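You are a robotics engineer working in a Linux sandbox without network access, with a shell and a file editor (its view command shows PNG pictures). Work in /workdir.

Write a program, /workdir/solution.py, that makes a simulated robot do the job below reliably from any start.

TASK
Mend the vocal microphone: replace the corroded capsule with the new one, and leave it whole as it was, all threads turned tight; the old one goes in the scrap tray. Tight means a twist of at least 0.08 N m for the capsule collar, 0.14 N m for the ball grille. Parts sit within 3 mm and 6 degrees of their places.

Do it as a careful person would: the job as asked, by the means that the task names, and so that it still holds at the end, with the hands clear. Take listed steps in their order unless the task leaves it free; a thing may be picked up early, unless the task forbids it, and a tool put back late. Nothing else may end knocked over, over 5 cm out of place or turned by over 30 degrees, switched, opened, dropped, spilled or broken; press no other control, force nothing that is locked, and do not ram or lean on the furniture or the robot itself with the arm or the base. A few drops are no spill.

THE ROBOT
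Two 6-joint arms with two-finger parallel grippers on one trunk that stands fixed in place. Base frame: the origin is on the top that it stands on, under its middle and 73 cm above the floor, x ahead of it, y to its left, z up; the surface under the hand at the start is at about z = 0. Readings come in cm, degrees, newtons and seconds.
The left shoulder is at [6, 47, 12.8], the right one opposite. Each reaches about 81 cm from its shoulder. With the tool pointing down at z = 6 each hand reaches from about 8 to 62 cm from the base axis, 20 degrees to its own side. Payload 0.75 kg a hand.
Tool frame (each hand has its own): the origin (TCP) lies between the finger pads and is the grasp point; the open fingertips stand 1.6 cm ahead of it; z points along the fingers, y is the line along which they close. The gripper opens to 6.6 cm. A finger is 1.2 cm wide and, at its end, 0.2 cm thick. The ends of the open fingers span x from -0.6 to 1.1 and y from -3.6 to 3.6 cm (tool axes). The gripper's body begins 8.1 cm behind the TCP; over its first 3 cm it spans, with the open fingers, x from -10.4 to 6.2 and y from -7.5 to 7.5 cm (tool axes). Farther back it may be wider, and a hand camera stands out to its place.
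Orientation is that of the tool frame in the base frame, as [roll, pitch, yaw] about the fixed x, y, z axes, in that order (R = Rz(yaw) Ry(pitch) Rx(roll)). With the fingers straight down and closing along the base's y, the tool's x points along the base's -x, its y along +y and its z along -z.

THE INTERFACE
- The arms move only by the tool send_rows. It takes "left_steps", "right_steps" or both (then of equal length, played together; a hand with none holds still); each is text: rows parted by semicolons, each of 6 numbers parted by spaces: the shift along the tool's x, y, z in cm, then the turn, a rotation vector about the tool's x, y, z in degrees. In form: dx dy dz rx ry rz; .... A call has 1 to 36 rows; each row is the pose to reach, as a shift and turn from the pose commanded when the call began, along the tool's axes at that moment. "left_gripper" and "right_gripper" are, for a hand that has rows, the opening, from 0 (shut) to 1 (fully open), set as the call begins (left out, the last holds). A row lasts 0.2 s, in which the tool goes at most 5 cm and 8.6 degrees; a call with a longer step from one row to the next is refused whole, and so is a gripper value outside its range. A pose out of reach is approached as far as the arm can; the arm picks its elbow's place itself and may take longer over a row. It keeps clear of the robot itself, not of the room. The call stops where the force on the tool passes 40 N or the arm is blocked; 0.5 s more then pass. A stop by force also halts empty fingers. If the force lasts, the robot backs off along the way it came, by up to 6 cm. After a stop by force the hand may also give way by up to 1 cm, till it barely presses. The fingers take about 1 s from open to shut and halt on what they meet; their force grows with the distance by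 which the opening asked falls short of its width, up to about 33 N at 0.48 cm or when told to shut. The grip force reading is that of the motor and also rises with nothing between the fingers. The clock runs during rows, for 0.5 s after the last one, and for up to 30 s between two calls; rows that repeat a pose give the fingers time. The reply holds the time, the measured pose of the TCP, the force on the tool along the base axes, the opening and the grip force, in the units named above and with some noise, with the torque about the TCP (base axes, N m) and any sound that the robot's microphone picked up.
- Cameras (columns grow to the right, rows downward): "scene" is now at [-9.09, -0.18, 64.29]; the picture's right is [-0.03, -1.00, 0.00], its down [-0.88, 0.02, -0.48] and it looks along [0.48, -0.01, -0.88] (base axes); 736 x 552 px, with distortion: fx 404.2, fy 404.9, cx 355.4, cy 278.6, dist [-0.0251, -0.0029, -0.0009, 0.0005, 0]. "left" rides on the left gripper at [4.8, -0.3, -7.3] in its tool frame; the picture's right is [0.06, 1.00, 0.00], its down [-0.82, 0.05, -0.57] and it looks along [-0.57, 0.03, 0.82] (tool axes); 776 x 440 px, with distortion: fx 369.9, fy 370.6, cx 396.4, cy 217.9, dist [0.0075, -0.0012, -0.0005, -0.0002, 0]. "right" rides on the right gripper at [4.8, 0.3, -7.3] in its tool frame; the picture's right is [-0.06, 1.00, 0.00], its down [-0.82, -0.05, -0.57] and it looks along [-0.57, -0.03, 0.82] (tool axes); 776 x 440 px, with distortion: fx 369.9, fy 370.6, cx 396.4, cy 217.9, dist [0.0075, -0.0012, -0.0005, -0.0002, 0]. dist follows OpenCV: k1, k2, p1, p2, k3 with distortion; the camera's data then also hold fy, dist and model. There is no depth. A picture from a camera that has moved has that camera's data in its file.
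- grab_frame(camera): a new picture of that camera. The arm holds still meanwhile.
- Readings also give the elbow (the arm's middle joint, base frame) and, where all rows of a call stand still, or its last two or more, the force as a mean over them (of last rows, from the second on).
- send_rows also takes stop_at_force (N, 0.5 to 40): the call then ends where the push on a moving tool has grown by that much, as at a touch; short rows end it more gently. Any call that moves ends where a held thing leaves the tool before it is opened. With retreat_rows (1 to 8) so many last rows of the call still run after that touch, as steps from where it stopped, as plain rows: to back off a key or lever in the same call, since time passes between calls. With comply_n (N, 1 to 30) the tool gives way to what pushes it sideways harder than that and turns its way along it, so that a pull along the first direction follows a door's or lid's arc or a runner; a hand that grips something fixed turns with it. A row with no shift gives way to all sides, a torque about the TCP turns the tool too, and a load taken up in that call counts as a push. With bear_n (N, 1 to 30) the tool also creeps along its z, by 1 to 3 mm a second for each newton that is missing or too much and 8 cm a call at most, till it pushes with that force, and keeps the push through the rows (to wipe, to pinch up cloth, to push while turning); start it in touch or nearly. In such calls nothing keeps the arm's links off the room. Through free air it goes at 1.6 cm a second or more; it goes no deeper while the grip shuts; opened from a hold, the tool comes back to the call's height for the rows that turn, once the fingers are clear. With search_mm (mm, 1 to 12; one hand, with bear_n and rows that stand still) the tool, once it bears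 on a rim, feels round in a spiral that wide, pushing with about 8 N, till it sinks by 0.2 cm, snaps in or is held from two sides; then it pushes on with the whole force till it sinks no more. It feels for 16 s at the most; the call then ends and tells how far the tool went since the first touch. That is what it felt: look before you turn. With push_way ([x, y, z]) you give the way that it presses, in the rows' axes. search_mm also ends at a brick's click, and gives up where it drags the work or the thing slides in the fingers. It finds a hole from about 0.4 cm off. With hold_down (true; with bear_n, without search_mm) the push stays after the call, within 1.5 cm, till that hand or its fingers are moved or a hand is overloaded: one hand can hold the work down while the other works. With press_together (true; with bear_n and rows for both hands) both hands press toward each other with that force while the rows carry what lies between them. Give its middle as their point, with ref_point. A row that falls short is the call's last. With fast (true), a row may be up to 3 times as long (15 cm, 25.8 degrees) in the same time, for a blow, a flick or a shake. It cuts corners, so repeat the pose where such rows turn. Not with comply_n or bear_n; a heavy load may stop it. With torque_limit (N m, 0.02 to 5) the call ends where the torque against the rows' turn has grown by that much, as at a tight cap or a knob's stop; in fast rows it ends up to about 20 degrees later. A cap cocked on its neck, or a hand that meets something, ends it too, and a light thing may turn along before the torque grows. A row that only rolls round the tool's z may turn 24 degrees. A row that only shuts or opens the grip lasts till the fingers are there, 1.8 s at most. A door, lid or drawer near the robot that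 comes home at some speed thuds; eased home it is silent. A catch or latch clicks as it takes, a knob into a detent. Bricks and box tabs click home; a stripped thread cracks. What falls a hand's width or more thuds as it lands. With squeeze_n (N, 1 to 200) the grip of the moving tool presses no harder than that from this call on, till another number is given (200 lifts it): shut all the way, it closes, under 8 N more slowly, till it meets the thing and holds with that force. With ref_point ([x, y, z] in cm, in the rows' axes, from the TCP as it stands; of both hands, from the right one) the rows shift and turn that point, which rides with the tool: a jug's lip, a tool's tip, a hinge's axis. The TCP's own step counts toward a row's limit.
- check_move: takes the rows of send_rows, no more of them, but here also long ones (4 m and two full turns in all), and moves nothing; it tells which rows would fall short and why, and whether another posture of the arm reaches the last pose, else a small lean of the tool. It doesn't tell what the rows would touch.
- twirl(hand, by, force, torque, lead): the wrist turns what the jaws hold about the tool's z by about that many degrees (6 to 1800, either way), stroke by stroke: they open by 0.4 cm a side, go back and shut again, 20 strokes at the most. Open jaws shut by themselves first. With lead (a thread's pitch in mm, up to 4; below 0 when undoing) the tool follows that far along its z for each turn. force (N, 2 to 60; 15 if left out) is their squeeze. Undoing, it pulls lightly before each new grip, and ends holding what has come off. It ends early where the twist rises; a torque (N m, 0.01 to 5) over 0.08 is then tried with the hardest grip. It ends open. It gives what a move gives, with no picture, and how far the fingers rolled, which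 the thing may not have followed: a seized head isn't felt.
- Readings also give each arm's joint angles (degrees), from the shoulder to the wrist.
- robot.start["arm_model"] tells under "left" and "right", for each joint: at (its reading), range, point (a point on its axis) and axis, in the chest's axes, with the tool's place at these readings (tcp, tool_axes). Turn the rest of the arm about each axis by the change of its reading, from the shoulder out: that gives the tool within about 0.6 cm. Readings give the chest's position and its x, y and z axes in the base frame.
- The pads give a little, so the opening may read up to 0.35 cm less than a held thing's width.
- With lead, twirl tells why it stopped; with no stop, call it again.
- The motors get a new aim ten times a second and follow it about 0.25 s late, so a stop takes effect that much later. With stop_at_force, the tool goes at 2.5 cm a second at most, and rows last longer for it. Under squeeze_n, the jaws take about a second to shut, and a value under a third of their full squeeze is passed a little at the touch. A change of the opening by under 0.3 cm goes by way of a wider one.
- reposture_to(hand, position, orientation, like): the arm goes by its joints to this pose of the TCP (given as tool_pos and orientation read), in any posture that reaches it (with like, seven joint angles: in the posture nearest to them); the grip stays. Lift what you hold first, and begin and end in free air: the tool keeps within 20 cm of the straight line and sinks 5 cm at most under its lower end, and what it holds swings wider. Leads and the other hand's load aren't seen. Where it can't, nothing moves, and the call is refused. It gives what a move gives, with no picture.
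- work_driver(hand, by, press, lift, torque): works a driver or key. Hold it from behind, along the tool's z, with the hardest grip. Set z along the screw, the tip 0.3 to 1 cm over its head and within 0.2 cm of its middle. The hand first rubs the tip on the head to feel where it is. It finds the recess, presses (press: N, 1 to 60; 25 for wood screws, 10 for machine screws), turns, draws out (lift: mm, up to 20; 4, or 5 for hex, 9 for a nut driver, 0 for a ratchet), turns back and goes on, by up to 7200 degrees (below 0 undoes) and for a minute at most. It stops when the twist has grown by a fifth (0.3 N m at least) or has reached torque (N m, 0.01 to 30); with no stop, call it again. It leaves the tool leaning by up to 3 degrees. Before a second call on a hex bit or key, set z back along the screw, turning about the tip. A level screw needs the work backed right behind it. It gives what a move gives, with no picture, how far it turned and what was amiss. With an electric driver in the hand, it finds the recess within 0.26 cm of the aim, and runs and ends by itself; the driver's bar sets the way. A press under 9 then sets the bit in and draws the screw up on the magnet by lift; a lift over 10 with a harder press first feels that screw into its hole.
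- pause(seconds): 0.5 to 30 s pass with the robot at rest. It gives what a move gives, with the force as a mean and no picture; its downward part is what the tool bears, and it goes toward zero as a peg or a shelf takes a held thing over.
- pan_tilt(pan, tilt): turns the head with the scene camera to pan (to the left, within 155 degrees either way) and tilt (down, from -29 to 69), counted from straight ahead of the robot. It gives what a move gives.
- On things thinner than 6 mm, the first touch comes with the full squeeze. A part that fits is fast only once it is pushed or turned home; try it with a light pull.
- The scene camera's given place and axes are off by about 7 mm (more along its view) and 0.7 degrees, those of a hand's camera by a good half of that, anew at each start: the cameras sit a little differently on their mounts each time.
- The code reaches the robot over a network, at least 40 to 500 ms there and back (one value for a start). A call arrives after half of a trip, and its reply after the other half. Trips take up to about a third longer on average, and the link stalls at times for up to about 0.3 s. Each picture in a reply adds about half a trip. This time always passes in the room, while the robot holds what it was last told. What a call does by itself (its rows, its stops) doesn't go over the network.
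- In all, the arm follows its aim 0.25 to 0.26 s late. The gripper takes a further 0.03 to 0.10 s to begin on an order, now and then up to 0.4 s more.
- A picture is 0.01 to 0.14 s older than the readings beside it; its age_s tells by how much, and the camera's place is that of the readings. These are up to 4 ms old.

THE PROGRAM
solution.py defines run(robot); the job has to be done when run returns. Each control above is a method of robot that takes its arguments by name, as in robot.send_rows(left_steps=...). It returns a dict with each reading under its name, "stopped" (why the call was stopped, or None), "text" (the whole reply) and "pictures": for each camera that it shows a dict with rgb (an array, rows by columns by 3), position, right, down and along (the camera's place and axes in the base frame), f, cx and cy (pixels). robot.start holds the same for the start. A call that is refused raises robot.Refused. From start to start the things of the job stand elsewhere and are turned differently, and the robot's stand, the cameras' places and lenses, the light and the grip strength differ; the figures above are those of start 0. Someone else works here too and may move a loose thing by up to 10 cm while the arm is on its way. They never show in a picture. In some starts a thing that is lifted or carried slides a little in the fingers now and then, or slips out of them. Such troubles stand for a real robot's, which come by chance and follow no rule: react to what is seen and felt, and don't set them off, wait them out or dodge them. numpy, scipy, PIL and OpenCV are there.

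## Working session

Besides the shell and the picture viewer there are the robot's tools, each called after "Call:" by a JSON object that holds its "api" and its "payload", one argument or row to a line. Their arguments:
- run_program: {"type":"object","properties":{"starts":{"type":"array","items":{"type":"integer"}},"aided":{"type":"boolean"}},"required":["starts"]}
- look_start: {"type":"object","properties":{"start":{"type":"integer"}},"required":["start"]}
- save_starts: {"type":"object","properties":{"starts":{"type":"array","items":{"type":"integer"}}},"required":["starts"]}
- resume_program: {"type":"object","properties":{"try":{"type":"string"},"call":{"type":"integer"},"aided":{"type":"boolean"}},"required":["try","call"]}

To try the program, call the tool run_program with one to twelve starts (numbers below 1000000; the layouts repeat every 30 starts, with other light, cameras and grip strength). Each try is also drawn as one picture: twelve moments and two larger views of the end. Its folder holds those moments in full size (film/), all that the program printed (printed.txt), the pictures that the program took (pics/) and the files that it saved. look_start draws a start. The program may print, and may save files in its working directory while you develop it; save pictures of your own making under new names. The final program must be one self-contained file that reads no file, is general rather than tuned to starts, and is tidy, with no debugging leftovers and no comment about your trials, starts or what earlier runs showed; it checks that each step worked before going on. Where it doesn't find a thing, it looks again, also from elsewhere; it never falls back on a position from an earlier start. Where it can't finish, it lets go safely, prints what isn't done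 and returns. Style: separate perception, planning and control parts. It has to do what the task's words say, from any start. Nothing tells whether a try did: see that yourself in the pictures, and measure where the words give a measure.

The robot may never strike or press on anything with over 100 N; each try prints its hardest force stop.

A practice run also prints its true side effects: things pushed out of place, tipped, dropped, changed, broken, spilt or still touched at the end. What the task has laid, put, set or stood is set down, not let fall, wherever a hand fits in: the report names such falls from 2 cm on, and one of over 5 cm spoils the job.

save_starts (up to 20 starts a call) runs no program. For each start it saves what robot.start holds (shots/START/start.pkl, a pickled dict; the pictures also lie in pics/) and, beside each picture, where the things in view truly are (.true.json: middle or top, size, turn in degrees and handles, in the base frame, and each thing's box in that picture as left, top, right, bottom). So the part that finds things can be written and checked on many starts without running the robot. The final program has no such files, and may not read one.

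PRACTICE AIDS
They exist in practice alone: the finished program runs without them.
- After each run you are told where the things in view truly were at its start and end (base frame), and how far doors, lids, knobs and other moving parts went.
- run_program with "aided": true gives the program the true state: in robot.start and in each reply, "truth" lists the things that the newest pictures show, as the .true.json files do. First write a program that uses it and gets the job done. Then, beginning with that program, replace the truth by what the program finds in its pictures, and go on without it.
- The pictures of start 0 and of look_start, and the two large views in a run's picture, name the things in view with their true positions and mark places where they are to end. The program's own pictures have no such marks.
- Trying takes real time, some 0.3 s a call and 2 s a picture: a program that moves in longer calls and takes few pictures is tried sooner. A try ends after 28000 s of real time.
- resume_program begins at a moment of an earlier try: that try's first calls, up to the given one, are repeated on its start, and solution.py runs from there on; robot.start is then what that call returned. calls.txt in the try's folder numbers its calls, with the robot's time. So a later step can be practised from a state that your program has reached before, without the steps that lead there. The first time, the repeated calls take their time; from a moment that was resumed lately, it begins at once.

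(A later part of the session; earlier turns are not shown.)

```bash
cd /workdir && cat src/f_hand.py
```

```text
# ======================================================================
# Control: looking and handling
# ======================================================================

class Scout:
    """Carries the hand's camera about, and enters what it finds in the record of the bench."""

    # Poses (TCP, heading, lean) that together show the table in front of the robot from all sides.
    SWEEP = (((21, 30, 26), 0, 20), ((12, 22, 25), 10, 25), ((16, 15, 24), 70, 10), ((14, 8, 24), 0, 15),
             ((20, 2, 24), -35, 0), ((20, 1, 24), -90, 0), ((18, 16, 25), -75, 18), ((26, 8, 24), -140, 0),
             ((26, 19, 24), -185, 10), ((22, 30, 24), -110, 15), ((17, 28, 24), -45, -15))

    def __init__(self, hand):
        self.hand, self.arm, self.bench, self.planner = hand, hand.arm, hand.bench, hand.planner
        self.mapper = None

    def _views_from(self, poses):
        """Views from those of the poses that the hand can get to."""
        views = []
        for pose in poses:
            joints = self.planner.posture(pose)
            if joints is None:
                continue
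            way = [joints] if self.bench.mic is None else self.hand.way_to(pose)
            if way is not None:
                self.arm.travel(way)
                views.append(self.arm.look())
        return views

    def sweep(self, turn=0.0):
        views = self._views_from(frame(at, tool_axes(heading + turn, lean)) for at, heading, lean in self.SWEEP)
        if not views:
            raise Setback("the table can't be looked over")
        return views

    def look_at(self, point, distance, count, without=None):
        """Views of a point from different sides."""
        views = []
        for _ in range(count + 4):
            with suppress(NoWay):
                self.hand.go(self.planner.viewpoint(np.array(point), distance, [view.tool for view in views], without))
                views.append(self.arm.look())
            if len(views) == count:
                return views
        raise NoWay("there is no clear way to a good view")

    def survey(self):
        """Calibrates the arm and its camera, and finds the things on the table."""
        bench, calibration = self.bench, Calibration(self.arm.rig)
        for turn in (0, 15, -15):
            calibration.add(self.sweep(turn))
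            calibration.by_features()
            self.mapper = Mapper(calibration.views)
            bench.mic = find_microphone(self.mapper, calibration.views)
            if bench.mic is not None:
                break
        else:
            raise Setback("the microphone wasn't found")
        overhead = [frame((*bench.mic, 22.5), tool_axes(heading)) for heading in (-170, -100, -10, 80)]
        calibration.add(self._views_from(overhead))
        bench.mic = calibration.by_edges(bench.mic)
        self.chart(calibration.views)

    def chart(self, views):
        bench, mapper = self.bench, self.mapper
        bench.tray = mapper.tray(views)
        known = mapper.near(bench.mic, 8)
        if bench.tray is not None:
            known |= mapper.near(bench.tray.mean(0), 9)
        relief = mapper.relief(views)
        bench.bare = ndimage.maximum_filter(relief, 7) == 0
        relief *= ~known
        open_table = ndimage.maximum_filter(relief, 7) < 9
        for spot, _ in mapper.spots(views, NEW.colour, 1.0, 2.0, ndimage.minimum_filter(relief, 3) < 9, 1):
            bench.places[NEW] = spot
            known |= mapper.near(spot, 2)
            bench.bare |= mapper.near(spot, 2)
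            relief *= ~mapper.near(spot, 3)
        holes = mapper.spots(views, "hole", 0.5, STAND[1], open_table & ~known & mapper.near(bench.mic, 28), 1)
        bench.lumps = [spot for spot, merit in holes if merit > 0.2]
        bench.set_relief(relief)

    def _spots(self, part, views, within=True):
        """Likely places of a loose part. Its colour counts for less where other things may have caused it."""
        bench, mapper, shape = self.bench, self.mapper, part.shape
        allowed = (ndimage.minimum_filter(bench.relief, 5) < 9) & mapper.near(bench.FOOT, 72) & within
        for place, radius in ((bench.mic, 2), (bench.FOOT, 15), (bench.POLE, 5)):
            allowed &= ~mapper.near(place, radius)
        weight = allowed * np.where(bench.bare, 1.0, 0.3)
        for other, pose in bench.poses.items():
            weight *= np.clip((mapper.away(other.waist_at(pose)) - other.shape.radius) / other.shape.height, 0, 1)
        return [spot for spot, _ in mapper.spots(views, part.colour, shape.radius, 0.55 * shape.height, weight)]

    def _inspect(self, part, place):
        """Looks closely at a place; returns poses of the part there, with their support."""
        self.bench.lose(part, place)
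        views = self.look_at((*place, 1.5), 19, 3, part)
        return [find_resting(part, spot, views, self.bench.shapes(part))
                for spot in self._spots(part, views, self.mapper.near(place, 4))[:2]]

    def on_microphone(self, part):
        """The pose of a part on the microphone, or None if it isn't there."""
        views = self.look_at((*self.bench.mic, part.seat + part.waist), 16, 2, part)
        pose, support = find_on_microphone(part, views, self.bench.shapes(part), self.bench.mic)
        return pose if support > SEEN + 0.1 else None

    def _places(self, part, last):
        """Places to look for a part: where it was last, then around there, then anywhere on the table."""
        if last is not None:
            if not self.bench.over_mic(last):
                yield last
            with suppress(NoWay):
                yield from self._spots(part, self.look_at((*last, 1.5), 28, 3, part))
        for turn in (0, 15):
            yield from self._spots(part, self.sweep(turn))

    def _search(self, part, last):
        """The pose of a loose part: the first at which it is plainly seen, else the likeliest, else None."""
        best, most = None, SEEN
        for place in self._places(part, last):
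            with suppress(NoWay):
                for pose, support in self._inspect(part, place):
                    # The edges of the things that have always been there lend some support to any outline.
                    support -= 0 if self.bench.bare[self.mapper.near(part.waist_at(pose), 1)].any() else 0.1
                    if support > most:
                        best, most = pose, support
                    if most > SEEN + 0.1:
                        return best
        return best

    def find(self, part):
        bench, last = self.bench, self.bench.places.get(part)
        pose = self.on_microphone(part) if last is not None and bench.over_mic(last) else None
        if pose is None:
            bench.take(part)
            pose = self._search(part, last)
        if pose is None:
            bench.take(part)
            raise Setback(f"the {part.name} wasn't found")
        bench.put(part, pose)

    def find_tray(self):
        """Finds the scrap tray, and returns the views that showed it."""
        bench = self.bench
        searches = [self.sweep, lambda: self.sweep(15)]
        if bench.tray is not None:
            searches.insert(0, lambda: self.look_at((*bench.tray.mean(0), 1.0), 26, 2))
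        for search in searches:
            with suppress(NoWay):
                views = search()
                tray = self.mapper.tray(views)
                if tray is not None:
                    bench.tray = tray
                    return views
        raise Setback("the scrap tray wasn't found")


class Hand:
    """Takes up, sets down, fits and turns the parts."""

    def __init__(self, arm, bench):
        self.arm, self.bench, self.planner = arm, bench, Planner(arm.rig, bench)
        self.load = None
        self.lesson = None  # the tool's pose, and the place of the part, as the old capsule was gripped in its socket

    def way_to(self, pose):
        return self.planner.way(self.arm.joints, pose, self.arm.width, self.load)

    def go(self, pose):
        way = None if pose is None else self.way_to(pose)
        if way is None:
            self.planner.shun()
            raise NoWay("there is no clear way")
        self.arm.travel(way)

    @property
    def emptied(self):
        """Whether the load has left the fingers."""
        return self.load is not None and self.arm.width < 0.4 * self.load.part.width

    def check_load(self):
        """Sees how the part lies in the fingers, and returns the view."""
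        load, view = self.load, self.arm.look()
        if self.emptied:
            raise Setback(f"the {load.part.name} isn't in the fingers")
        hold, support = find_held(load, view)
        load.seen = support > SEEN + 0.1
        if load.seen:
            load.hold = hold
        return view

    def pick(self, part, pose):
        """Takes up a part from the table or from the microphone."""
        bench, planner = self.bench, self.planner
        grasp = planner.grasp(part, pose)
        if grasp is None:
            bench.lose(part, part.waist_at(pose))
            raise Setback(f"the {part.name} can't be reached")
        axes, depth, opening = grasp
        self.go(planner.grip_on(part, pose, axes, depth)[0] @ frame(-UP * planner.STANDOFF))
        found, support = find_again(part, pose, [self.arm.look()], bench.shapes(part))
        if support < SEEN:
            bench.lose(part, part.waist_at(pose))
            raise Setback(f"the {part.name} isn't where it was")
        tool, load = planner.grip_on(part, pose if part in bench.stack else found, axes, depth)
        self._reach(part, tool, opening)
        if not self._lift(load):
            raise Setback(f"the {part.name} is stuck")

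    def _fumble(self, part, message):
        self.planner.shun()
        self.bench.lose(part, self.arm.pose[:2, 3])
        return Setback(message)

    def _reach(self, part, tool, opening):
        """Brings the open fingers around a part."""
        arm = self.arm
        arm.grip(opening)
        arm.settle(tool @ frame(-UP * (self.planner.STANDOFF - 1)), 0.2)
        if arm.creep(tool, 0.7):
            arm.settle(tool)
        elif np.linalg.norm(arm.pose[:3, 3] - tool[:3, 3]) < 0.6:
            arm.relax()
        else:
            raise self._fumble(part, f"the fingers met something beside the {part.name}")

    def _close_on(self, part):
        self.arm.grip(0, part.squeeze)
        if abs(self.arm.width - part.width) > 0.4:
            raise self._fumble(part, f"the fingers didn't close on the {part.name}")

    def _lift(self, load):
        """Shuts the fingers on a part and lifts it clear, unless it is fast. Tells if it came."""
        arm, bench, part = self.arm, self.bench, load.part
        self._close_on(part)
        self.load, gripped, fitted = load, arm.pose, part in bench.stack
        if not arm.creep(shifted(gripped, UP * 1.2), 0.4, 16, 0.9):
            self.release()
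            return False
        bench.take(part)
        self.raise_load()
        self.check_load()
        place = (gripped @ load.hold)[:2, 3]
        if part is OLD and fitted and load.seen and np.linalg.norm(place - bench.mic) < 0.27:
            self.lesson = gripped, place
        return True

    def raise_load(self):
        """Takes the load straight up till it is clear of the microphone and of the table."""
        tool = self.arm.pose
        foot = apply(tool, self.load.hold[:3, 3])
        rise = (self.load.part.entry + 2 if self.bench.over_mic(foot) and foot[2] > 10 else 4.0) - foot[2]
        if rise > 0.3:
            self.arm.creep(shifted(tool, UP * rise), 0.6, 16)

    def release(self):
        self.arm.relax()
        load, self.load = self.load, None
        self.arm.grip(opening_for(load.part))

    def withdraw(self):
        """Draws the open fingers straight back, and opens them wide."""
        poses = [self.arm.pose @ frame(-UP * way) for way in np.arange(self.planner.STANDOFF, 0.5, -1)]
        for pose in poses:
            if self.planner.posture(pose, self.arm.joints) is not None:
                self.arm.creep(pose, 1.0, 25, 2.0)
                break
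        self.arm.grip(FULL_OPENING)

    def set_down(self, pose):
        """Lowers the load to a pose and lets it go there, unless something is in the way. Tells if it did."""
        arm, load = self.arm, self.load
        self.go(shifted(pose @ inverse(load.hold), UP * 5))
        self.check_load()
        tool = pose @ inverse(load.hold)
        arm.settle(shifted(tool, UP * 4), 0.2)
        if arm.creep(shifted(tool, UP * 0.7), 0.7):
            arm.creep(shifted(tool, -UP * 0.5), 0.25, 6.0, 0.8)
        if arm.pose[2, 3] > tool[2, 3] + 1.5:
            self.planner.shun()
            arm.creep(shifted(tool, UP * 5), 0.7, 16)
            return False
        self.release()
        self.bench.put(load.part, pose)
        self.withdraw()
        return True

    def slide_on(self, heading, miss):
        """Lowers the load onto the microphone, aiming off by miss, and lets it go if it went down to its seat."""
        arm, bench, load, part = self.arm, self.bench, self.load, self.load.part
        self.go(bench.on_mic(part.entry + 2, heading) @ inverse(load.hold))
        view = self.check_load()
        if not load.fit_to_mount:
            return False
        axis = self._axis(view)

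        def tool_at(height):
            return upright(*(axis + miss), height, heading) @ inverse(load.hold)

        arm.settle(tool_at(part.entry + 1.2), 0.15)
        arm.creep(tool_at(part.entry + 0.3), 0.4)
        arm.settle(tool_at(part.entry + 0.3), 0.05)
        if not self._press_home(tool_at(part.seat)):
            arm.relax()
            return False
        self.release()
        bench.stack.append(part)
        self.withdraw()
        return True

    def _axis(self, view):
        """Where to aim the load: where the old capsule came from, if the hand is turned as it was then."""
        if self.lesson is not None and np.linalg.norm(difference(self.lesson[0], view.tool)[3:]) < 22:
            return self.lesson[1]
        hiding = self.bench.shapes()[1:] + [(self.load.part.shape, view.tool @ self.load.hold)]
        return find_handle(self.bench.mic, view, hiding)

    def _press_home(self, seated):
        """Pushes the load lightly down, and wiggles it where it catches. Tells if the tool got to its pose."""
        arm, goal = self.arm, shifted(seated, -UP * 0.9)
        for radius in (0, 0.25, 0.35, 0.45):
            if radius:
                arm.wiggle(radius)
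                goal[:2, 3] = arm.pose[:2, 3]
            arm.creep(goal, 0.3, 10, 0.9)
            if arm.pose[2, 3] < seated[2, 3] + 0.25:
                return True
        return False

    def _surround(self, part, foot, turn):
        """Brings the open fingers around a threaded part. Returns the heading at which tightening strokes begin."""
        planner = self.planner
        heading = planner.stroke(part)
        if heading is None:
            raise Setback(f"the hand has no room to turn the {part.name}")
        tool = planner.screwing(part, foot, heading - turn)
        self.go(shifted(tool, UP * planner.STANDOFF))
        self._reach(part, tool, opening_for(part))
        return heading

    def _regrip(self, part, foot, heading):
        """Opens the fingers a little, rolls them to a heading and shuts them on the part again."""
        arm, tool = self.arm, self.planner.screwing(part, foot, heading)
        joints = self.planner.posture(tool)
        if joints is None:
            raise self._fumble(part, f"the hand can't get a new grip on the {part.name}")
        arm.grip(min(part.width + 1.2, FULL_OPENING))
        arm.roll_freely((joints - arm.joints) @ arm.rig.chain.roll)
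        arm.settle(tool)
        self._close_on(part)

    def unscrew(self, part, foot):
        """Turns a part till its thread lets go, and lifts it off."""
        arm, planner = self.arm, self.planner
        heading = self._surround(part, foot, planner.STROKE)
        for _ in range(int(2.5 * THREAD_TURNS * 360 / planner.STROKE)):
            self._regrip(part, min(foot, part.seat), heading - planner.STROKE)
            arm.roll_freely(-planner.STROKE)
            foot += THREAD_PITCH * planner.STROKE / 360
            if foot > part.seat + 0.01:
                arm.grip(min(part.width + 1.2, FULL_OPENING))
                tool, load = planner.grip_on(part, self.bench.on_mic(part.seat), tool_axes(heading), part.depth)
                arm.settle(tool)
                if self._lift(load):
                    return
        raise Setback(f"the {part.name} doesn't come off")

    def tighten(self, part, foot):
        """Turns a part till its thread has met the shoulder. Tells if it did."""
        planner, stops = self.planner, 0
        heading = self._surround(part, foot, 0)
        for _ in range(int(2.5 * THREAD_TURNS * 360 / planner.STROKE)):
            self._regrip(part, max(foot, part.home), heading)
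            foot -= THREAD_PITCH * planner.STROKE / 360
            stops = stops + 1 if self._tightening_stroke(part) else 0
            # A stop that comes earlier than the thread's length suggests has to be felt again from a new grip.
            if stops > (foot > part.home + 0.03):
                break
        else:
            stops = 0
        self.arm.grip(opening_for(part))
        self.withdraw()
        return stops > 0

    def _tightening_stroke(self, part):
        """Rolls briskly till the twist rises, then by little steps. Tells if the full twist was reached."""
        arm, start, slack = self.arm, self.arm.aim, None
        while (left := self.planner.STROKE - (arm.aim - start) @ arm.rig.chain.roll) > 2:
            if slack is None or slack > 5:
                slack = 0 if arm.roll(left, 8, torque_limit=0.08) else None
                continue
            arm.roll(2.0)
            if arm.twist > part.twist:
                return True
            slack = slack + 1 if arm.twist < 0.08 else 0
        return False
```

```bash
cd /workdir && cat src/d1_bench.py src/d2_planner.py
```

```text
# ======================================================================
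# Planning: what is where
# ======================================================================

class Bench:
    """What the robot knows of the things on the table."""

    # The robot's own camera pole and the foot of its arm: x, y, radius, top.
    POLE, FOOT = (0.0, 0.0, 3.0, 70.0), (6.0, 47.0, 9.0, 26.0)

    def __init__(self):
        self.mic = self.tray = self.relief = self.field = None
        self.bare = None  # the cells of the table that had nothing on or near them at first
        self.lumps = []  # where the capsule stand, or something else of its size, is in the way
        self.stack = [OLD, COLLAR, FILTER, GRILLE]
        self.places = {}  # roughly where each loose part is
        self.poses = {}  # exactly, where that is known

    def on_mic(self, height, heading=0.0):
        return upright(*self.mic, height, heading)

    def over_mic(self, place):
        return np.linalg.norm(place[:2] - self.mic) < 3

    def in_tray(self, place):
        return cv2.pointPolygonTest(self.tray.astype(np.float32), tuple(map(float, place)), True) > 0.5

    def put(self, part, pose):
        self.take(part)
        self.places[part], self.poses[part] = part.waist_at(pose)[:2], pose

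    def lose(self, part, place):
        self.take(part)
        self.places[part] = np.array(place[:2])

    def take(self, part):
        self.stack = [other for other in self.stack if other is not part]
        self.places.pop(part, None)
        self.poses.pop(part, None)

    def set_relief(self, heights):
        self.relief = heights
        self.field = ndimage.distance_transform_edt(heights[::2, ::2, None] <= np.arange(40)) * 2 * Mapper.CELL - 0.5

    def shapes(self, without=None):
        """The shapes and poses of the handle and of what is on it."""
        return [(HANDLE, self.on_mic(0))] + [(part.shape, self.on_mic(part.home))
                                             for part in self.stack if part is not without]

    def posts(self, without=None):
        """Upright cylinders (x, y, radius, top) that enclose the things that are known."""
        posts = [self.POLE, self.FOOT] + [(*self.mic, *ring) for ring in HOLDER]
        posts += [(*self.mic, part.shape.radius, part.home + part.shape.height)
                  for part in self.stack if part is not without]
        for part, place in self.places.items():
            if part is without:
                continue
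            pose, size = self.poses.get(part), max(part.shape.height, 2 * part.shape.radius)
            if pose is None:
                posts.append((*place, 0.7 * size, size + (part.entry if self.over_mic(place) else 1)))
            elif tilt_of(pose) < 20:
                posts.append((*place, part.shape.radius, pose[2, 3] + part.shape.height))
            else:
                posts.append((*place, 0.7 * size, part.waist_at(pose)[2] + size / 2))
        posts += [(*place, *STAND) for place in self.lumps]
        if self.tray is not None:
            rim = np.linspace(self.tray, np.roll(self.tray, 1, axis=0), 8, endpoint=False).reshape(-1, 2)
            posts += [(*point, 0.5, TRAY_RIM) for point in rim]
        return np.array(posts)

    def distances(self, points, posts, leeway=0.0):
        """How far each point is from the table and all that stands on it; low things count as smaller by leeway."""
        aside = np.linalg.norm(points[:, None, :2] - posts[:, :2], axis=-1) - posts[:, 2]
        above = points[:, 2:] - posts[:, 3]
        apart = np.where((aside > 0) & (above > 0), np.hypot(aside, above), np.maximum(aside, above))
        nearest = apart.min(1)
        if self.field is not None:
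            cells = (points - [*Mapper.GRID[0, 0], 0]) / (2 * Mapper.CELL)
            nearest = np.minimum(nearest, ndimage.map_coordinates(self.field, cells.T, order=1, mode="nearest"))
        return np.minimum(nearest + leeway * (points[:, 2] < 6), points[:, 2])

    def free_places(self, without):
        """Places on the bare table, the roomiest and handiest first."""
        cells = Mapper.GRID[::2, ::2].reshape(-1, 2)
        posts = self.posts(without)
        room = (np.linalg.norm(cells[:, None] - posts[:, :2], axis=-1) - posts[:, 2]).min(1)
        room = np.minimum(room, self.field[..., 0].ravel() - 1)
        room = np.minimum(room, np.linalg.norm(cells - self.POLE[:2], axis=1) - 12)
        if self.tray is not None:
            room[np.linalg.norm(cells - self.tray.mean(0), axis=1) < 7] = 0
        away = np.linalg.norm(cells - self.mic, axis=1)
        room = np.minimum(room, away - HOLDER_FOOT)
        merit = np.minimum(room, 6.5) - 0.1 * np.abs(away - 13) - 0.15 * np.maximum(self.mic[1] - cells[:, 1], 0)
        places = []
        for i in np.argsort(-merit)[:600]:
            if room[i] > 3 and all(np.linalg.norm(cells[i] - other) > 3 for other in places):
                places.append(cells[i])
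        return places


@dataclass
class Load:
    """A part in the fingers, its pose in the tool's frame, and whether the last picture bore that out."""
    part: Part
    hold: np.ndarray
    seen: bool = False

    MOST_SLANT = 75

    @property
    def slant(self):
        return angle_between(self.hold[:3, 2], -UP)

    @property
    def fit_to_mount(self):
        return self.seen and self.slant < self.MOST_SLANT

    @property
    def points(self):
        ring = np.array([(1, 0), (0, 1), (-1, 0), (0, -1)])
        return apply(self.hold, [(*(way * r), z) for r, z in self.part.shape.corners[::2] for way in ring])
# ======================================================================
# Planning: grasps, views and ways
# ======================================================================

def box_points(low, high):
    """Points over the faces of a box, about 2 cm apart."""
    points = np.array(list(product(*(np.linspace(a, b, int(np.ceil((b - a) / 2.2)) + 1) for a, b in zip(low, high)))))
    return points[((points == low) | (points == high)).any(1)]


def finger_points(opening):
    sections = np.concatenate([np.linspace(a, b, 6, endpoint=False) for a, b in zip(FINGER, FINGER[1:])])
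    return np.array([(x, side * (opening / 2 + y), z) for z, back, front, thick in sections
                     for x in (back, front) for y in (0, thick) for side in (-1, 1)])


def opening_for(part):
    return min(part.width + 1.8, FULL_OPENING)


class Planner:
    """Chooses poses that the arm reaches with the hand clear of everything, and ways between them."""

    BODY = np.concatenate([box_points(*box) for box in HAND_BOXES])
    HEADINGS = range(-180, 180, 15)
    STANDOFF = 6.0
    STROKE = 180.0
    OPEN_AIR = (18.0, 22.0)

    def __init__(self, rig, bench):
        self.rig, self.bench = rig, bench
        self.chosen, self.shunned = None, []

    def shun(self):
        """Makes poses like the one chosen last dearer, because it didn't work."""
        if self.chosen is not None:
            self.shunned.append(self.chosen)

    def _shunning(self, pose):
        gaps = np.array([difference(pose, other) for other in self.shunned]).reshape(-1, 2, 3)
        return 30 * (np.linalg.norm(gaps, axis=2) < (3, 25)).all(1).sum()

    def posture(self, pose, seed=None):
        """Joint angles, well within their ranges, that reach a pose; or None."""
        chain = self.rig.chain
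        if seed is None:
            seed = np.array([-bearing(pose[:3, 3] - 15 * pose[:3, 2] - chain.points[0]), 10, 70, 0, 90, 0])
            seed += chain.roll * bearing(self.rig.tool(seed)[:3, :3].T @ pose[:3, 0])
        joints = self.rig.joints_for(pose, seed)
        if joints is None or (joints < chain.limits[:, 0] + 4).any() or (joints > chain.limits[:, 1] - 4).any():
            return None
        return joints if joints[4] > 12 and 26 < joints[2] < 160 else None

    def _gaps(self, joints, tips, posts, leeway=0.0):
        """The least distances that the fingers, and the rest of the hand and forearm, keep."""
        tool, axes, _ = self.rig.chain.links(joints + self.rig.offsets)
        forearm = self.bench.distances(np.linspace(axes[2], axes[4], 8), posts).min() - 4
        body = self.bench.distances(apply(tool, self.BODY), posts).min()
        return self.bench.distances(apply(tool, tips), posts, leeway).min(), min(body, forearm)

    def _charge(self, poses, tips, posts, finger_room, leeway):
        """The charge on a series of poses for lack of room and for a stretched arm; infinite if it can't be done."""
        room, elbow, joints = 1.0, 50.0, None
        for pose in poses:
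            joints = self.posture(pose, joints)
            if joints is None:
                return np.inf
            fingers, body = self._gaps(joints, tips, posts, leeway)
            room, elbow = min(room, fingers / finger_room, body / 2.0), min(elbow, joints[2])
        return 60 * (1 - room) + 50 - elbow if room > 0.1 else np.inf

    def _choose(self, options, opening, without=None, finger_room=0.25, leeway=0.0):
        """Of options (cost, poses, result), the result that is cheapest with all charges."""
        tips, posts = finger_points(opening), self.bench.posts(without)
        best, least = None, np.inf
        for cost, poses, result in sorted(options, key=lambda option: option[0]):
            if cost >= least:
                break
            cost += self._charge(poses, tips, posts, finger_room, leeway) + self._shunning(poses[0])
            if cost < least:
                best, least, self.chosen = result, cost, poses[0]
        return best

    def _turning(self, pose):
        """A small charge for poses that turn the wrist far from the middle of its range."""
        middle = bearing(pose[:3, 3] - self.rig.chain.points[0])
        return 0.04 * abs(wrapped(bearing(pose[:3, 1]) - 90 - middle))

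    @staticmethod
    def grip_on(part, pose, axes, depth):
        """The tool's pose with the part's waist between the pads, and the load that this gives.
        A low part that stands on its head is held higher, so that the fingers can lean and tip it over."""
        waist = UP * (part.waist if pose[2, 2] > -0.8 else min(part.waist, part.shape.height - 1.0))
        tool = frame(apply(pose, waist) - axes @ (PAD_MIDDLE, 0, depth), axes)
        way = axes.T @ pose[:3, 2]
        turned = rotation((0, np.degrees(np.arctan2(-way[0], -way[2])), 0)) @ FINGERS_DOWN
        return tool, Load(part, frame((PAD_MIDDLE, 0, depth), turned) @ frame(-waist))

    def _grasps(self, part, pose):
        """Options for the tool's axes and the depth of a grasp; the more nearly along the part's axis, the cheaper."""
        for heading in (*self.HEADINGS, bearing(pose[:3, 2]), bearing(-pose[:3, 2])):
            askew = abs(90 - angle_between(tool_axes(heading)[:, 1], pose[:3, 2]))
            if askew > 14:
                continue
            for lean, depth in product(range(-48, 49, 6), {part.depth, max(part.depth, 1.0), 1.2}):
                axes = tool_axes(heading, lean)
                tool, load = self.grip_on(part, pose, axes, depth)
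                poses = [tool, tool @ frame(-UP * self.STANDOFF), shifted(tool, UP * 4)]
                yield load.slant + 2 * askew + 25 * (depth - part.depth) + self._turning(tool), poses, (axes, depth)

    def grasp(self, part, pose):
        """The tool's axes, the depth and the opening for taking a part. In a cramped place the fingers open less,
        and at last feel their way in between it and its neighbours."""
        options = list(self._grasps(part, pose))
        for opening, leeway in ((opening_for(part), 0), *product([part.width + 1.0], (0, 1, 2.5))):
            grasp = self._choose(options, opening, part, leeway=leeway)
            if grasp is not None:
                return *grasp, opening
        return None

    def fitting(self, load):
        """The heading at which the load can be lowered onto the microphone."""
        options = []
        for heading in self.HEADINGS:
            seated = self.bench.on_mic(load.part.seat, heading) @ inverse(load.hold)
            above = shifted(seated, UP * (load.part.entry + 2 - load.part.seat))
            poses = [seated, above, seated @ frame(-UP * self.STANDOFF)]
            options.append((self._turning(seated), poses, heading))
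        return self._choose(options, opening_for(load.part))

    def _layings(self, load, place, floor, tilts):
        """Options for the load's pose as it is set down; tilts maps those at which it may rest to their costs."""
        tips = finger_points(opening_for(load.part))
        for heading, tilt in product(self.HEADINGS, tilts):
            pose = load.part.resting(place, floor, heading, tilt)
            tool = pose @ inverse(load.hold)
            lean = angle_between(tool[:3, 2], -UP)
            fall = max(floor + 0.25 - apply(tool, tips)[:, 2].min(), 0)
            if lean < 60 and fall < 1.2:
                poses = [shifted(tool, UP * fall), shifted(tool, UP * 5), tool @ frame(-UP * self.STANDOFF)]
                yield tilts[tilt] + 0.3 * lean + 20 * fall + self._turning(tool), poses, pose

    def scrapping(self, load):
        """The pose at which to lay the load in the tray."""
        tilts = {tilt: 0.2 * abs(tilt) for tilt in range(-180, 180, 10)}
        return self._choose(self._layings(load, self.bench.tray.mean(0), TRAY_FLOOR, tilts), opening_for(load.part))

    def parking(self, load):
        """The pose, on a free place and as upright as can be, at which to set the load down."""
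        part, places = load.part, self.bench.free_places(load.part)
        for tilt, place in product((0, *part.lying, 180), places[:12]):
            options = [(cost + (self._next_slant(part, pose) if tilt in part.lying else 0), poses, pose)
                       for cost, poses, pose in self._layings(load, place, 0.0, {tilt: 0, -tilt: 0})]
            pose = self._choose(options, opening_for(part))
            if pose is not None:
                return pose
        return None

    def _next_slant(self, part, pose):
        """How far the fingers will lean from the axis of a lying part when they take it anew; infinite if too far."""
        grasp = self._choose(self._grasps(part, pose), opening_for(part))
        slant = np.inf if grasp is None else angle_between(grasp[0][:, 2], -pose[:3, 2])
        return slant if slant < (Load.MOST_SLANT - 8 if tilt_of(pose) < 100 else tilt_of(pose) - 10) else np.inf

    def screwing(self, part, foot, heading):
        """The tool's pose for rolling a part on the microphone. The pads reach only just past the axis of the roll."""
        centred = self.bench.on_mic(foot + part.waist + part.depth, heading) @ frame(axes=FINGERS_DOWN)
        return centred @ frame((-0.1, 0, 0))

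    def stroke(self, part):
        """The heading at which a tightening stroke begins."""
        options = []
        for heading in self.HEADINGS:
            poses = [self.screwing(part, part.home, heading - turn) for turn in np.linspace(0, self.STROKE, 10)]
            options.append((self._turning(self.screwing(part, part.home, heading - self.STROKE / 2)), poses, heading))
        return self._choose(options, opening_for(part), part)

    def viewpoint(self, point, distance, earlier=(), without=None):
        """A pose from which the camera sees a point, from another side than the earlier poses do."""
        posts, options = self.bench.posts(without), []
        sight = self.rig.mount[:3, :3] @ unit((0, -0.12, 1))
        for heading, lean in product(self.HEADINGS, (0, 12, -12, 24)):
            axes = tool_axes(heading, lean)
            line = point - np.outer(np.arange(4.0, distance), axes @ sight)
            tool = frame(point - axes @ (distance * sight + self.rig.mount[:3, 3]), axes)
            alike = sum(np.exp(-(angle_between(axes @ sight, other[:3, :3] @ sight) / 25) ** 2) for other in earlier)
            hidden = max(0.0, 1.5 - self.bench.distances(line, posts).min())
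            cost = 0.3 * abs(lean) + self._turning(tool) + 40 * alike + 25 * hidden
            options.append((cost, [tool, shifted(tool, -UP)], tool))
        return self._choose(options, FULL_OPENING, finger_room=2.0)

    def way(self, start, pose, opening, load=None):
        """Joint angles to pass through, from start to a pose; None if there is no clear way."""
        goal = self.posture(pose)
        if goal is None:
            return None
        tips, posts = finger_points(opening), self.bench.posts()
        if load:
            tips = np.r_[tips, load.points]
        ends = [min(self._gaps(joints, tips, posts)) for joints in (start, goal)]
        best, most, least_gap = None, -0.5, np.clip(ends[0] - 0.2, 0.6, 1)
        for way in self._ways(start, goal):
            spare = np.inf
            for joints in (q for a, b in zip(way, way[1:])
                           for q in np.linspace(a, b, int(np.abs((b - a) * [2, 2, 2, 1, 1, 0.5]).max() / 4) + 2)):
                wanted = min(2.0, *(gap + 0.05 * np.abs(joints - end).max() for gap, end in zip(ends, (start, goal))))
                gap = min(self._gaps(joints, tips, posts))
                spare = min(spare, (gap - wanted) * (0.35 if gap > least_gap else 1))
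                if spare < most:
                    break
            if spare > -0.1:
                return way[1:]
            if spare > most:
                best, most = way[1:], spare
        return best

    def _ways(self, start, goal):
        """Ways up, over and down, the plainest first. Later ones turn the wrist in open air,
        and the last get there by a step to the left or ahead, out of a corner."""
        here, air = self.rig.tool(start)[:2, 3], self.OPEN_AIR
        routes = ((), (air,), (here + (0, 10), air), (here + (10, 0), air))
        for route, height, level in product(routes, (0, 8, 12, 16, 20, 23, 25, 27), (False, True)):
            up, down = ([end, *self._climb(end, height, level)] for end in (start, goal))
            stops = [self.posture(frame((*place, max(height, 12)), FINGERS_DOWN)) for place in route]
            if all(stop is not None for stop in stops):
                over = [np.r_[stop[:5], start[5]] for stop in stops] + [np.r_[stop[:5], goal[5]] for stop in stops[-1:]]
                yield up + over + down[::-1]

    def _climb(self, joints, height, level):
        """Postures that raise the hand to a height, as straight as it can; with level, it then points down."""
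        tool, steps = self.rig.tool(joints), []
        inward = unit((self.rig.chain.points[0] - tool[:3, 3]) * (1, 1, 0))
        poses = [shifted(tool, UP * rise) for rise in np.arange(height - tool[2, 3], 0.5, -5)[::-1]]
        if level:
            poses.append(frame((*tool[:2, 3], max(height, tool[2, 3])), tool_axes(bearing(tool[:3, 1]) - 90)))
        for pose in poses:
            postures = (self.posture(shifted(pose, inward * way), joints) for way in (0, 2, 5, 9))
            steps += islice((found for found in postures if found is not None), 1)
        return steps
```

```bash
cd /workdir && cat src/b_parts.py src/c4_maps.py src/c5_finding.py src/c2_fit.py
```

```text
# ======================================================================
# The shapes of the microphone and of the hand (cm)
# ======================================================================

class Lathe:
    """A solid of revolution about z. Its outline runs outward at the foot and inward at the top;
    each corner is (radius, height, whether it shows as a line)."""

    CELL = 0.02

    def __init__(self, *outline):
        self.corners = np.array(outline, float)[:, :2]
        self.lines = np.array(outline, float)[:, 2] > 0
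        self.radius, self.height = self.corners.max(0)
        self.sides = np.roll(self.corners, -1, axis=0) - self.corners
        self.normals = unit(self.sides[:, ::-1] * [1, -1])
        raster = np.zeros((int(self.height / self.CELL) + 6, int(self.radius / self.CELL) + 6), np.uint8)
        cv2.fillPoly(raster, [np.round(self.corners / self.CELL + [0, 2]).astype(np.int32)], 1)
        self.raster = cv2.erode(raster, np.ones((5, 5), np.uint8)) > 0

    def contains(self, points):
        rows = np.clip(points[..., 2] / self.CELL + 2.5, 0, len(self.raster) - 1).astype(int)
        columns = np.minimum(np.hypot(points[..., 0], points[..., 1]) / self.CELL + 0.5, self.raster.shape[1] - 1)
        return self.raster[rows, columns.astype(int)]

    def hides(self, points, eye):
        depths = np.arange(0.1, np.hypot(2 * self.radius, self.height) + 3, 0.1)
        return self.contains(points[:, None] + unit(eye - points)[:, None] * depths[:, None]).any(1)

    def edges(self, eye, spacing):
        """Points, and directions, of the lines and contours that an eye sees."""
        reach, bearing = np.hypot(*eye[:2]) + 1e-9, np.arctan2(eye[1], eye[0])
        points, ways = [], []
        for i, (r, z) in enumerate(self.corners):
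            count = int(2 * np.pi * r / spacing)
            turn = np.linspace(0, 2 * np.pi, count, endpoint=False)
            facing = [nr * (reach * np.cos(turn - bearing) - r) + nz * (eye[2] - z) > 0
                      for nr, nz in self.normals[[i - 1, i]]]
            turn = turn[facing[0] | facing[1] if self.lines[i] else facing[0] ^ facing[1]]
            points.append(np.c_[r * np.cos(turn), r * np.sin(turn), np.full(len(turn), z)])
            ways.append(np.c_[-np.sin(turn), np.cos(turn), 0 * turn])
            (nr, nz), (dr, dz) = self.normals[i], self.sides[i]
            if abs(nr * r + nz * (z - eye[2])) < nr * reach:
                count = int(round(np.hypot(dr, dz) / spacing))
                along = (np.arange(count)[:, None] + 0.5) / max(count, 1)
                for turn in bearing + np.array([-1, 1]) * np.arccos((nr * r + nz * (z - eye[2])) / (nr * reach)):
                    way = np.array([dr * np.cos(turn), dr * np.sin(turn), dz])
                    points.append([r * np.cos(turn), r * np.sin(turn), z] + along * way)
                    ways.append(np.tile(unit(way), (count, 1)))
        points, ways = np.concatenate(points), np.concatenate(ways)
        seen = ~self.hides(points, eye)
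        return points[seen], ways[seen]


def arc(radius, height, first, last):
    """Corners along a sphere, between two latitudes."""
    angles = np.radians(np.linspace(first, last, int(abs(last - first) / 8) + 2))
    return [(radius * np.cos(a), height + radius * np.sin(a), 0) for a in angles]


@dataclass(frozen=True, eq=False)
class Part:
    name: str
    shape: Lathe
    colour: str
    home: float  # the height of its foot on the whole microphone
    entry: float  # the height of its foot where it begins to slide on
    waist: float  # how far above its foot the pads hold it
    depth: float  # how far beyond the TCP that point then lies
    width: float  # its diameter there
    squeeze: float  # N
    lying: tuple  # the tilts at which it can lie; the first is the steadiest
    twist: float = 0.0  # N m, at which its thread has met the shoulder

    @property
    def seat(self):
        """The height of its foot when it has slid on and isn't yet screwed down."""
        return self.home + (THREAD_TURNS * THREAD_PITCH if self.twist else 0)

    def resting(self, place, floor, heading, tilt):
        """Its pose with its waist over a place and its lowest point on a floor."""
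        radii, heights = self.shape.corners.T
        lowest = ((heights - self.waist) * np.cos(np.radians(tilt)) - radii * abs(np.sin(np.radians(tilt)))).min()
        waist = upright(*place[:2], floor - lowest, heading) @ frame(axes=rotation((0, tilt, 0)))
        return waist @ frame(-UP * self.waist)

    def waist_at(self, pose):
        return apply(pose, UP * self.waist)


THREAD_TURNS, THREAD_PITCH = 3, 0.1

HANDLE = Lathe((0, 4.6, 0), (1.37, 4.6, 0), (1.72, 10.6, 0), (1.9, 11.0, 0), (1.9, 12.12, 0), (1.82, 12.2, 0),
               (1.55, 12.2, 1), (1.55, 13.0, 1), (1.1, 13.0, 0), (1.1, 13.8, 1), (0.7, 13.8, 1), (0.5, 13.5, 0),
               (0.5, 12.4, 0), (0, 12.4, 0))
CAPSULE = Lathe((0, 0, 0), (0.45, 0, 1), (0.45, 1.3, 0), (1.04, 1.3, 1), (1.04, 1.53, 0), (0.885, 1.53, 1),
                (0.885, 3.85, 0), (0.77, 3.95, 1), (0, 3.95, 0))
RING = Lathe((1.17, 0, 1), (1.4, 0, 1), (1.31, 1.29, 1), (0.95, 1.29, 1))
CAP = Lathe((1.05, 0, 1), (1.4, 0, 1), (1.38, 2.2, 1), (1.245, 2.59, 0), (0.8, 2.9, 0), (0, 2.9, 0), (0, 2.2, 0),
            (1.05, 2.2, 0))
BALL = Lathe((1.6, 0, 1), (1.9, 0, 1), (1.9, 1.7, 0), *arc(2.53, 3.33, -38, -10), (2.61, 2.92, 1), (2.61, 3.72, 1),
             *arc(2.53, 3.33, 10, 50), (1.487, 5.377, 1), *arc(2.53, 3.33, 64, 90), (0, 5.4, 0), (1.6, 4.8, 0))

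OLD = Part("corroded capsule", CAPSULE, "brown", home=12.5, entry=13.8, waist=2.7, depth=0.6, width=1.8,
           squeeze=25, lying=(94,))
NEW = replace(OLD, name="new capsule", colour="blue")
COLLAR = Part("capsule collar", RING, "grey", home=13.15, entry=16.45, waist=0.75, depth=1.05, width=2.8,
              squeeze=200, lying=(92,), twist=0.3)
FILTER = Part("pop filter", CAP, "yellow", home=14.45, entry=16.45, waist=1.2, depth=0.6, width=2.8,
              squeeze=14, lying=(90,))
GRILLE = Part("ball grille", BALL, "grey", home=12.2, entry=17.35, waist=3.33, depth=0.05, width=5.0,
              squeeze=200, lying=(77, 118, 155), twist=0.4)
MENDED = (NEW, COLLAR, FILTER, GRILLE)

# Radius and top of the cylinders that enclose the holder, the bare handle and the capsule stand.
HOLDER = ((3.2, 4.6), (1.9, 12.2), (1.55, 13.0), (1.1, 13.8))
STAND = (3.2, 2.6)
HOLDER_FOOT, TRAY_FLOOR, TRAY_RIM = 5.9, 0.4, 2.8

# The hand, in the tool's frame. A finger's sections: z, least x, most x, thickness.
FULL_OPENING, PAD_MIDDLE = 6.6, 0.4
FINGER = ((1.6, -0.15, 0.95, 0.25), (-4.3, -1.2, 2.7, 2.2), (-8.0, -2.9, 2.9, 2.2))
HAND_BOXES = (((-2.0, -7.5, -10.4), (2.0, 7.5, -8.1)), ((2.0, -1.2, -9.8), (6.2, 1.2, -7.0)),
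              ((-11.6, -2.7, -14.6), (-3.8, 2.7, -10.5)), ((-3.8, -3.0, -22.5), (3.0, 3.0, -10.4)))
# ======================================================================
# Perception: colours and maps of the table
# ======================================================================

class Mapper:
    """Lays what many views show over a grid on the table. Colours count relative to the table's own."""

    CELL = 0.5
    GRID = np.stack(np.meshgrid(np.arange(-14, 54, CELL), np.arange(-42, 54, CELL), indexing="ij"), axis=-1)
    COLOURS = {
        "wood": ((-0.09, -0.35, -1.1), (0.2, 0.13, 2)),
        "hole": ((-0.1, -0.6, -9), (0.5, 0.3, -0.9)),
        "slate": ((-0.6, 0.42, -9), (-0.28, 0.75, 0.1)),
        "blue": ((-1.5, 0.72, -9), (-0.3, 2.0, 2)),
        "red": ((0.45, -0.1, -9), (2.5, 0.7, 2)),
        "yellow": ((-0.3, -3.0, -9), (0.25, -0.6, 2)),
        "brown": ((0.13, -0.4, -9), (0.45, 0.1, 0)),
        "grey": ((-0.32, 0.16, -1.2), (-0.07, 0.55, 2)),
    }

    def __init__(self, views):
        hues = np.concatenate([view.hues[view.clear > 0][::40] for view in views])
        bright = hues[hues[:, 2] > np.percentile(hues[:, 2], 25)]
        self.wood = np.median(bright[bright[:, 1] < np.percentile(bright[:, 1], 70)], axis=0)

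    def mask(self, view, colour):
        low, high = self.COLOURS[colour] + self.wood.astype(float)
        return (cv2.inRange(view.hues, low, high) > 0) * view.clear

    def _votes(self, views, masks, height):
        points = np.dstack([self.GRID, np.full(self.GRID.shape[:2], height)])
        return sum(sample(mask, view.project(points)) for view, mask in zip(views, masks))

    def share(self, views, colour, height):
        """For each cell, the share of the views that show a colour at that height over it."""
        hits = self._votes(views, [self.mask(view, colour) for view in views], height)
        return hits / (self._votes(views, [view.clear for view in views], height) + 1.0)

    def spots(self, views, colour, radius, height, weight=1.0, count=3):
        """The best places for a patch of a colour, each with how well it stands out from its surroundings."""
        share = self.share(views, colour, height)
        inner, outer = (ndimage.gaussian_filter(share, size * radius / self.CELL) for size in (0.6, 1.6))
        merit = (inner - outer) * weight
        peaks = np.argwhere((merit == ndimage.maximum_filter(merit, int(4 * radius / self.CELL) | 1)) & (merit > 0.02))
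        found = [(self.GRID[tuple(peak)], float(merit[tuple(peak)])) for peak in peaks]
        return sorted(found, key=lambda spot: -spot[1])[:count]

    def relief(self, views):
        """For each cell, the least height at which two views see past it to the bare table."""
        masks = [cv2.erode(self.mask(view, "wood"), np.ones((3, 3), np.uint8)) for view in views]
        heights = np.full(self.GRID.shape[:2], 28.0)
        for height in range(26, -1, -2):
            heights[self._votes(views, masks, height) > 1.5] = height
        # Things hide the table behind them too, so they count as rising with the distance from their edge;
        # but a card that faces the robot keeps its height out to its two ends.
        rise = 1.5 * ndimage.distance_transform_edt(heights > 0) * self.CELL
        most = np.maximum(7 + rise, 1 + ndimage.maximum_filter1d(rise, 57, axis=1))
        return ndimage.grey_opening(np.minimum(heights, most), 3)

    def tray(self, views):
        """The four corners of the scrap tray, or None if the views don't show all of it."""
        red = np.minimum(self.share(views, "red", 0.2), self.share(views, "red", TRAY_RIM)) > 0.4
        labels, count = ndimage.label(ndimage.binary_closing(red, iterations=2))
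        if not count:
            return None
        cells = self.GRID[labels == 1 + np.bincount(labels.ravel())[1:].argmax()]
        box = cv2.minAreaRect(cells.astype(np.float32))
        return cv2.boxPoints(box).astype(float) if 7 < min(box[1]) and max(box[1]) < 12 else None

    def holds(self, views, tray):
        """Whether something the size of a capsule lies in the tray."""
        inner = tray.mean(0) + 0.75 * (tray - tray.mean(0))
        inside = np.zeros(self.GRID.shape[:2], np.uint8)
        cv2.fillConvexPoly(inside, np.round((inner - self.GRID[0, 0]) / self.CELL).astype(np.int32)[:, ::-1], 1)
        return ((self.share(views, "red", TRAY_FLOOR + 1) < 0.3) * inside).sum() * self.CELL ** 2 > 1.0

    @classmethod
    def away(cls, place):
        return np.linalg.norm(cls.GRID - place[:2], axis=-1)

    @classmethod
    def near(cls, place, radius):
        return cls.away(place) < radius
# ======================================================================
# Perception: finding the parts
# ======================================================================

# The share of its outline that the pictures must bear out for a thing to count as seen.
SEEN, PLAINLY_SEEN = 0.35, 0.55


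def find_microphone(mapper, views):
    """Where the whole microphone stands, or None."""
    fits = [fit_pose(GRILLE.shape, upright(*spot, GRILLE.home), views, (4, 4, 0.8, 0, 0, 0))
            for spot, _ in mapper.spots(views, "slate", 3.5, 1.5)]
    pose, support = max(fits, key=lambda fit: fit[1], default=(None, 0))
    return pose[:2, 3] if support > SEEN - 0.1 else None


def find_resting(part, place, views, others):
    """The pose and support of a part that rests near a place in any way, on the table or on something low."""
    guesses = [(part.resting(place, 1.0, 0, tilt), (1.6, 1.6, 1.7, 0, 0, 0)) for tilt in (0, 180)]
    guesses += [(part.resting(place, 0.3, heading, tilt), (0.9, 1.4, 1.4, 16, 14, 0))
                for heading, tilt in product(range(0, 360, 30), part.lying)]
    rough = [(*refine_pose(part.shape, seed, views, spread, others, (4, 2)), spread)
             for pose, spread in guesses for seed in search_pose(part.shape, pose, views, spread, others, 2)]
    rough.sort(key=lambda fit: -fit[1])
    fits = [refine_pose(part.shape, pose, views, spread, others) for pose, _, spread in rough[:4]]
    return max(fits, key=lambda fit: fit[1])


def find_again(part, pose, views, others):
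    """The pose and support of a part that should still be about where it was."""
    spread = (0.1, 0.9, 0.9, 8, 2, 0) if abs(pose[2, 2]) < 0.8 else (0.9, 0.9, 0.06, 0, 0, 0)
    return fit_pose(part.shape, pose, views, spread, others)


def find_on_microphone(part, views, others, place):
    """The pose and support of a part that sits on the microphone, or has stuck on its way down."""
    fits = [fit_pose(part.shape, upright(*place, part.seat), views, (0.06, 0.06, 0.4, 3, 3, 0), others)]
    if fits[0][1] < PLAINLY_SEEN:
        fits += [fit_pose(part.shape, upright(*place, height), views, (0.5, 0.5, 0.6, 18, 18, 0), others)
                 for height in np.arange(part.entry + 0.2, part.seat, -0.9)]
    return max(((pose, support * (pose[2, 3] > part.home - 0.22)) for pose, support in fits), key=lambda fit: fit[1])


def find_handle(place, view, others):
    """The place of the microphone's axis, corrected by as much as one view shows beyond doubt."""
    pose, support = fit_pose(HANDLE, upright(*place), [view], (0.4, 0.4, 0, 0, 0, 0), others)
    gap = pose[:2, 3] - place
    return place + unit(gap) * max(np.linalg.norm(gap) - 0.05, 0) * (support > SEEN)


def find_held(load, view):
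    """The pose in the tool's frame, and the support, of a part in the fingers."""
    best = None, 0.0
    for spread in ((0.6, 0.25, 0.6, 2, 10, 0), (1.2, 0.25, 1.4, 3, 45, 0)):
        if best[1] < PLAINLY_SEEN:
            best = max(fit_pose(load.part.shape, view.tool @ load.hold, [view], spread), best, key=lambda fit: fit[1])
    return inverse(view.tool) @ best[0], best[1]
# ======================================================================
# Perception: fitting shapes to edges
# ======================================================================

class Outline:
    """The edges that a shape at a pose would show in a view, as points in the shape's frame."""

    def __init__(self, view, shape, pose, others=(), step=3.0):
        self.view = view
        eye = view.pose[:3, 3]
        local_eye = apply(inverse(pose), eye)
        distance = np.linalg.norm(local_eye - UP * shape.height * 0.7)
        points, ways = shape.edges(local_eye, step * distance / view.focal[0])
        world = apply(pose, points)
        pixels = view.project(world)
        between_fingers = np.abs(apply(inverse(view.tool), world)[:, 1]) < view.width / 2 + 0.1
        seen = (sample(view.clear, pixels) > 0.5) | (between_fingers & view.shows(pixels, 6))
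        seen &= apply(inverse(view.pose), world)[:, 2] > 1
        for other, place in others:
            seen &= ~other.hides(apply(inverse(place), world), apply(inverse(place), eye))
        self.points, self.ways, self.pixels = points[seen], ways[seen], pixels[seen]
        along = unit(view.project(apply(pose, self.points + 0.01 * self.ways)) - self.pixels)
        self.normals = along[:, ::-1] * [1, -1]

    def scores(self, poses):
        """For many poses at once: how well the picture's edges run along the outline."""
        local = inverse(self.view.pose) @ poses
        pixels, ahead = (self.view.pixels(points @ local[:, :3, :3].transpose(0, 2, 1) + local[:, None, :3, 3])
                         for points in (self.points, self.points + 0.01 * self.ways))
        along = unit(ahead - pixels)
        grain = sample(self.view.grain, pixels)
        return (grain[..., 0] * (along[..., 1] ** 2 - along[..., 0] ** 2)
                - grain[..., 1] * 2 * along[..., 0] * along[..., 1]).sum(1)

    def snap(self, window):
        """Moves each point's pixel to the best edge across it; tells the share that lay on an edge."""
        offsets = np.arange(-window - 0.5, window + 0.6, 0.5)
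        normals = self.normals[:, None]
        xx, xy, yy = np.moveaxis(sample(self.view.slopes, self.pixels[:, None] + normals * offsets[:, None]), -1, 0)
        across = (xx - yy) * (normals[..., 0] ** 2 - normals[..., 1] ** 2) + 4 * xy * normals[..., 0] * normals[..., 1]
        strength = np.sqrt(np.maximum(across, 0))
        left, middle, right = strength[:, :-2], strength[:, 1:-1], strength[:, 2:]
        peaks = (middle > left) & (middle >= right) & (across[:, 1:-1] > 0.6 * (xx + yy)[:, 1:-1])
        merit = peaks * middle / (middle + 2) * np.exp(-(offsets[1:-1] / window) ** 2)
        at = np.arange(len(merit)), merit.argmax(1)
        shift = offsets[1:-1][at[1]] + 0.25 * (right - left)[at] / np.maximum((2 * middle - left - right)[at], 1e-6)
        self.weights = peaks[at] * middle[at] ** 2 / (middle[at] ** 2 + 1)
        shift = np.where(self.weights > 0, shift, 0)
        self.targets = self.pixels + self.normals * shift[:, None]
        return self.weights * np.exp(-(shift / 1.3) ** 2)

    def misses(self, pose):
        return self.weights * ((self.view.project(apply(pose, self.points)) - self.targets) * self.normals).sum(1)


def robust(misses):
    return np.sign(misses) * np.sqrt(np.log1p(misses ** 2))


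def search_pose(shape, pose, views, spread, others=(), count=3):
    """The few best poses within spread (shifts and turns in the shape's frame, about its middle)."""
    outlines = [Outline(view, shape, pose, others, step=6.0) for view in views]
    total = max(sum(len(outline.points) for outline in outlines), 1)
    chance = np.random.default_rng(0)
    steps, scale = chance.uniform(-1, 1, (2500, 6)), 0.15
    for _ in range(4):
        poses = stepped(shape, pose, steps * spread)
        scores = sum(outline.scores(poses) for outline in outlines if len(outline.points)) / total
        order = np.argsort(0.05 * (steps ** 2).mean(1) - scores)
        best = steps[order[:40]]
        steps = np.r_[best, np.repeat(best, 25, axis=0) + chance.normal(0, scale, (1000, 6))]
        scale *= 0.55
    found = []
    for i in order[:40]:
        if all(np.abs(poses[i] - other).max() > 0.12 for other in found):
            found.append(poses[i])
    return found[:count]


def stepped(shape, pose, steps):
    """Poses that follow from steps of a shape about its middle."""
    steps = np.atleast_2d(steps)
    moves = np.tile(np.eye(4), (len(steps), 1, 1))
    moves[:, :3, :3] = Rotation.from_rotvec(steps[:, 3:], degrees=True).as_matrix()
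    middle = UP * shape.height / 2
    moves[:, :3, 3] = steps[:, :3] + middle - moves[:, :3, :3] @ middle
    return pose @ moves


def refine_pose(shape, pose, views, spread, others=(), windows=(4, 3, 2, 1.5)):
    """The pose that fits the edges best, and the share of its outline that the pictures bear out."""
    free, steps = np.flatnonzero(spread), np.zeros(6)
    spread = np.array(spread, float)

    def placed(values):
        steps[free] = values * spread[free]
        return stepped(shape, pose, steps)[0]

    def residuals(values):
        here = placed(values)
        return np.r_[robust(np.concatenate([outline.misses(here) for outline in outlines]) / 0.7), 4 * values]

    values = np.zeros(len(free))
    for window in (*windows, None):
        outlines = [Outline(view, shape, placed(values), others) for view in views]
        outlines = [outline for outline in outlines if len(outline.points) > 5]
        if not outlines:
            return pose, 0.0
        support = np.concatenate([outline.snap(window or 2) for outline in outlines])
        if window:
            values = least_squares(residuals, values, max_nfev=8).x
    return placed(values), float(support.sum() / max(len(support), 40))


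def fit_pose(shape, pose, views, spread, others=()):
    """Searches widely, then refines; returns the best pose and its support."""
    seeds = search_pose(shape, pose, views, spread, others)
    return max((refine_pose(shape, seed, views, spread, others) for seed in seeds), key=lambda fit: fit[1])
```

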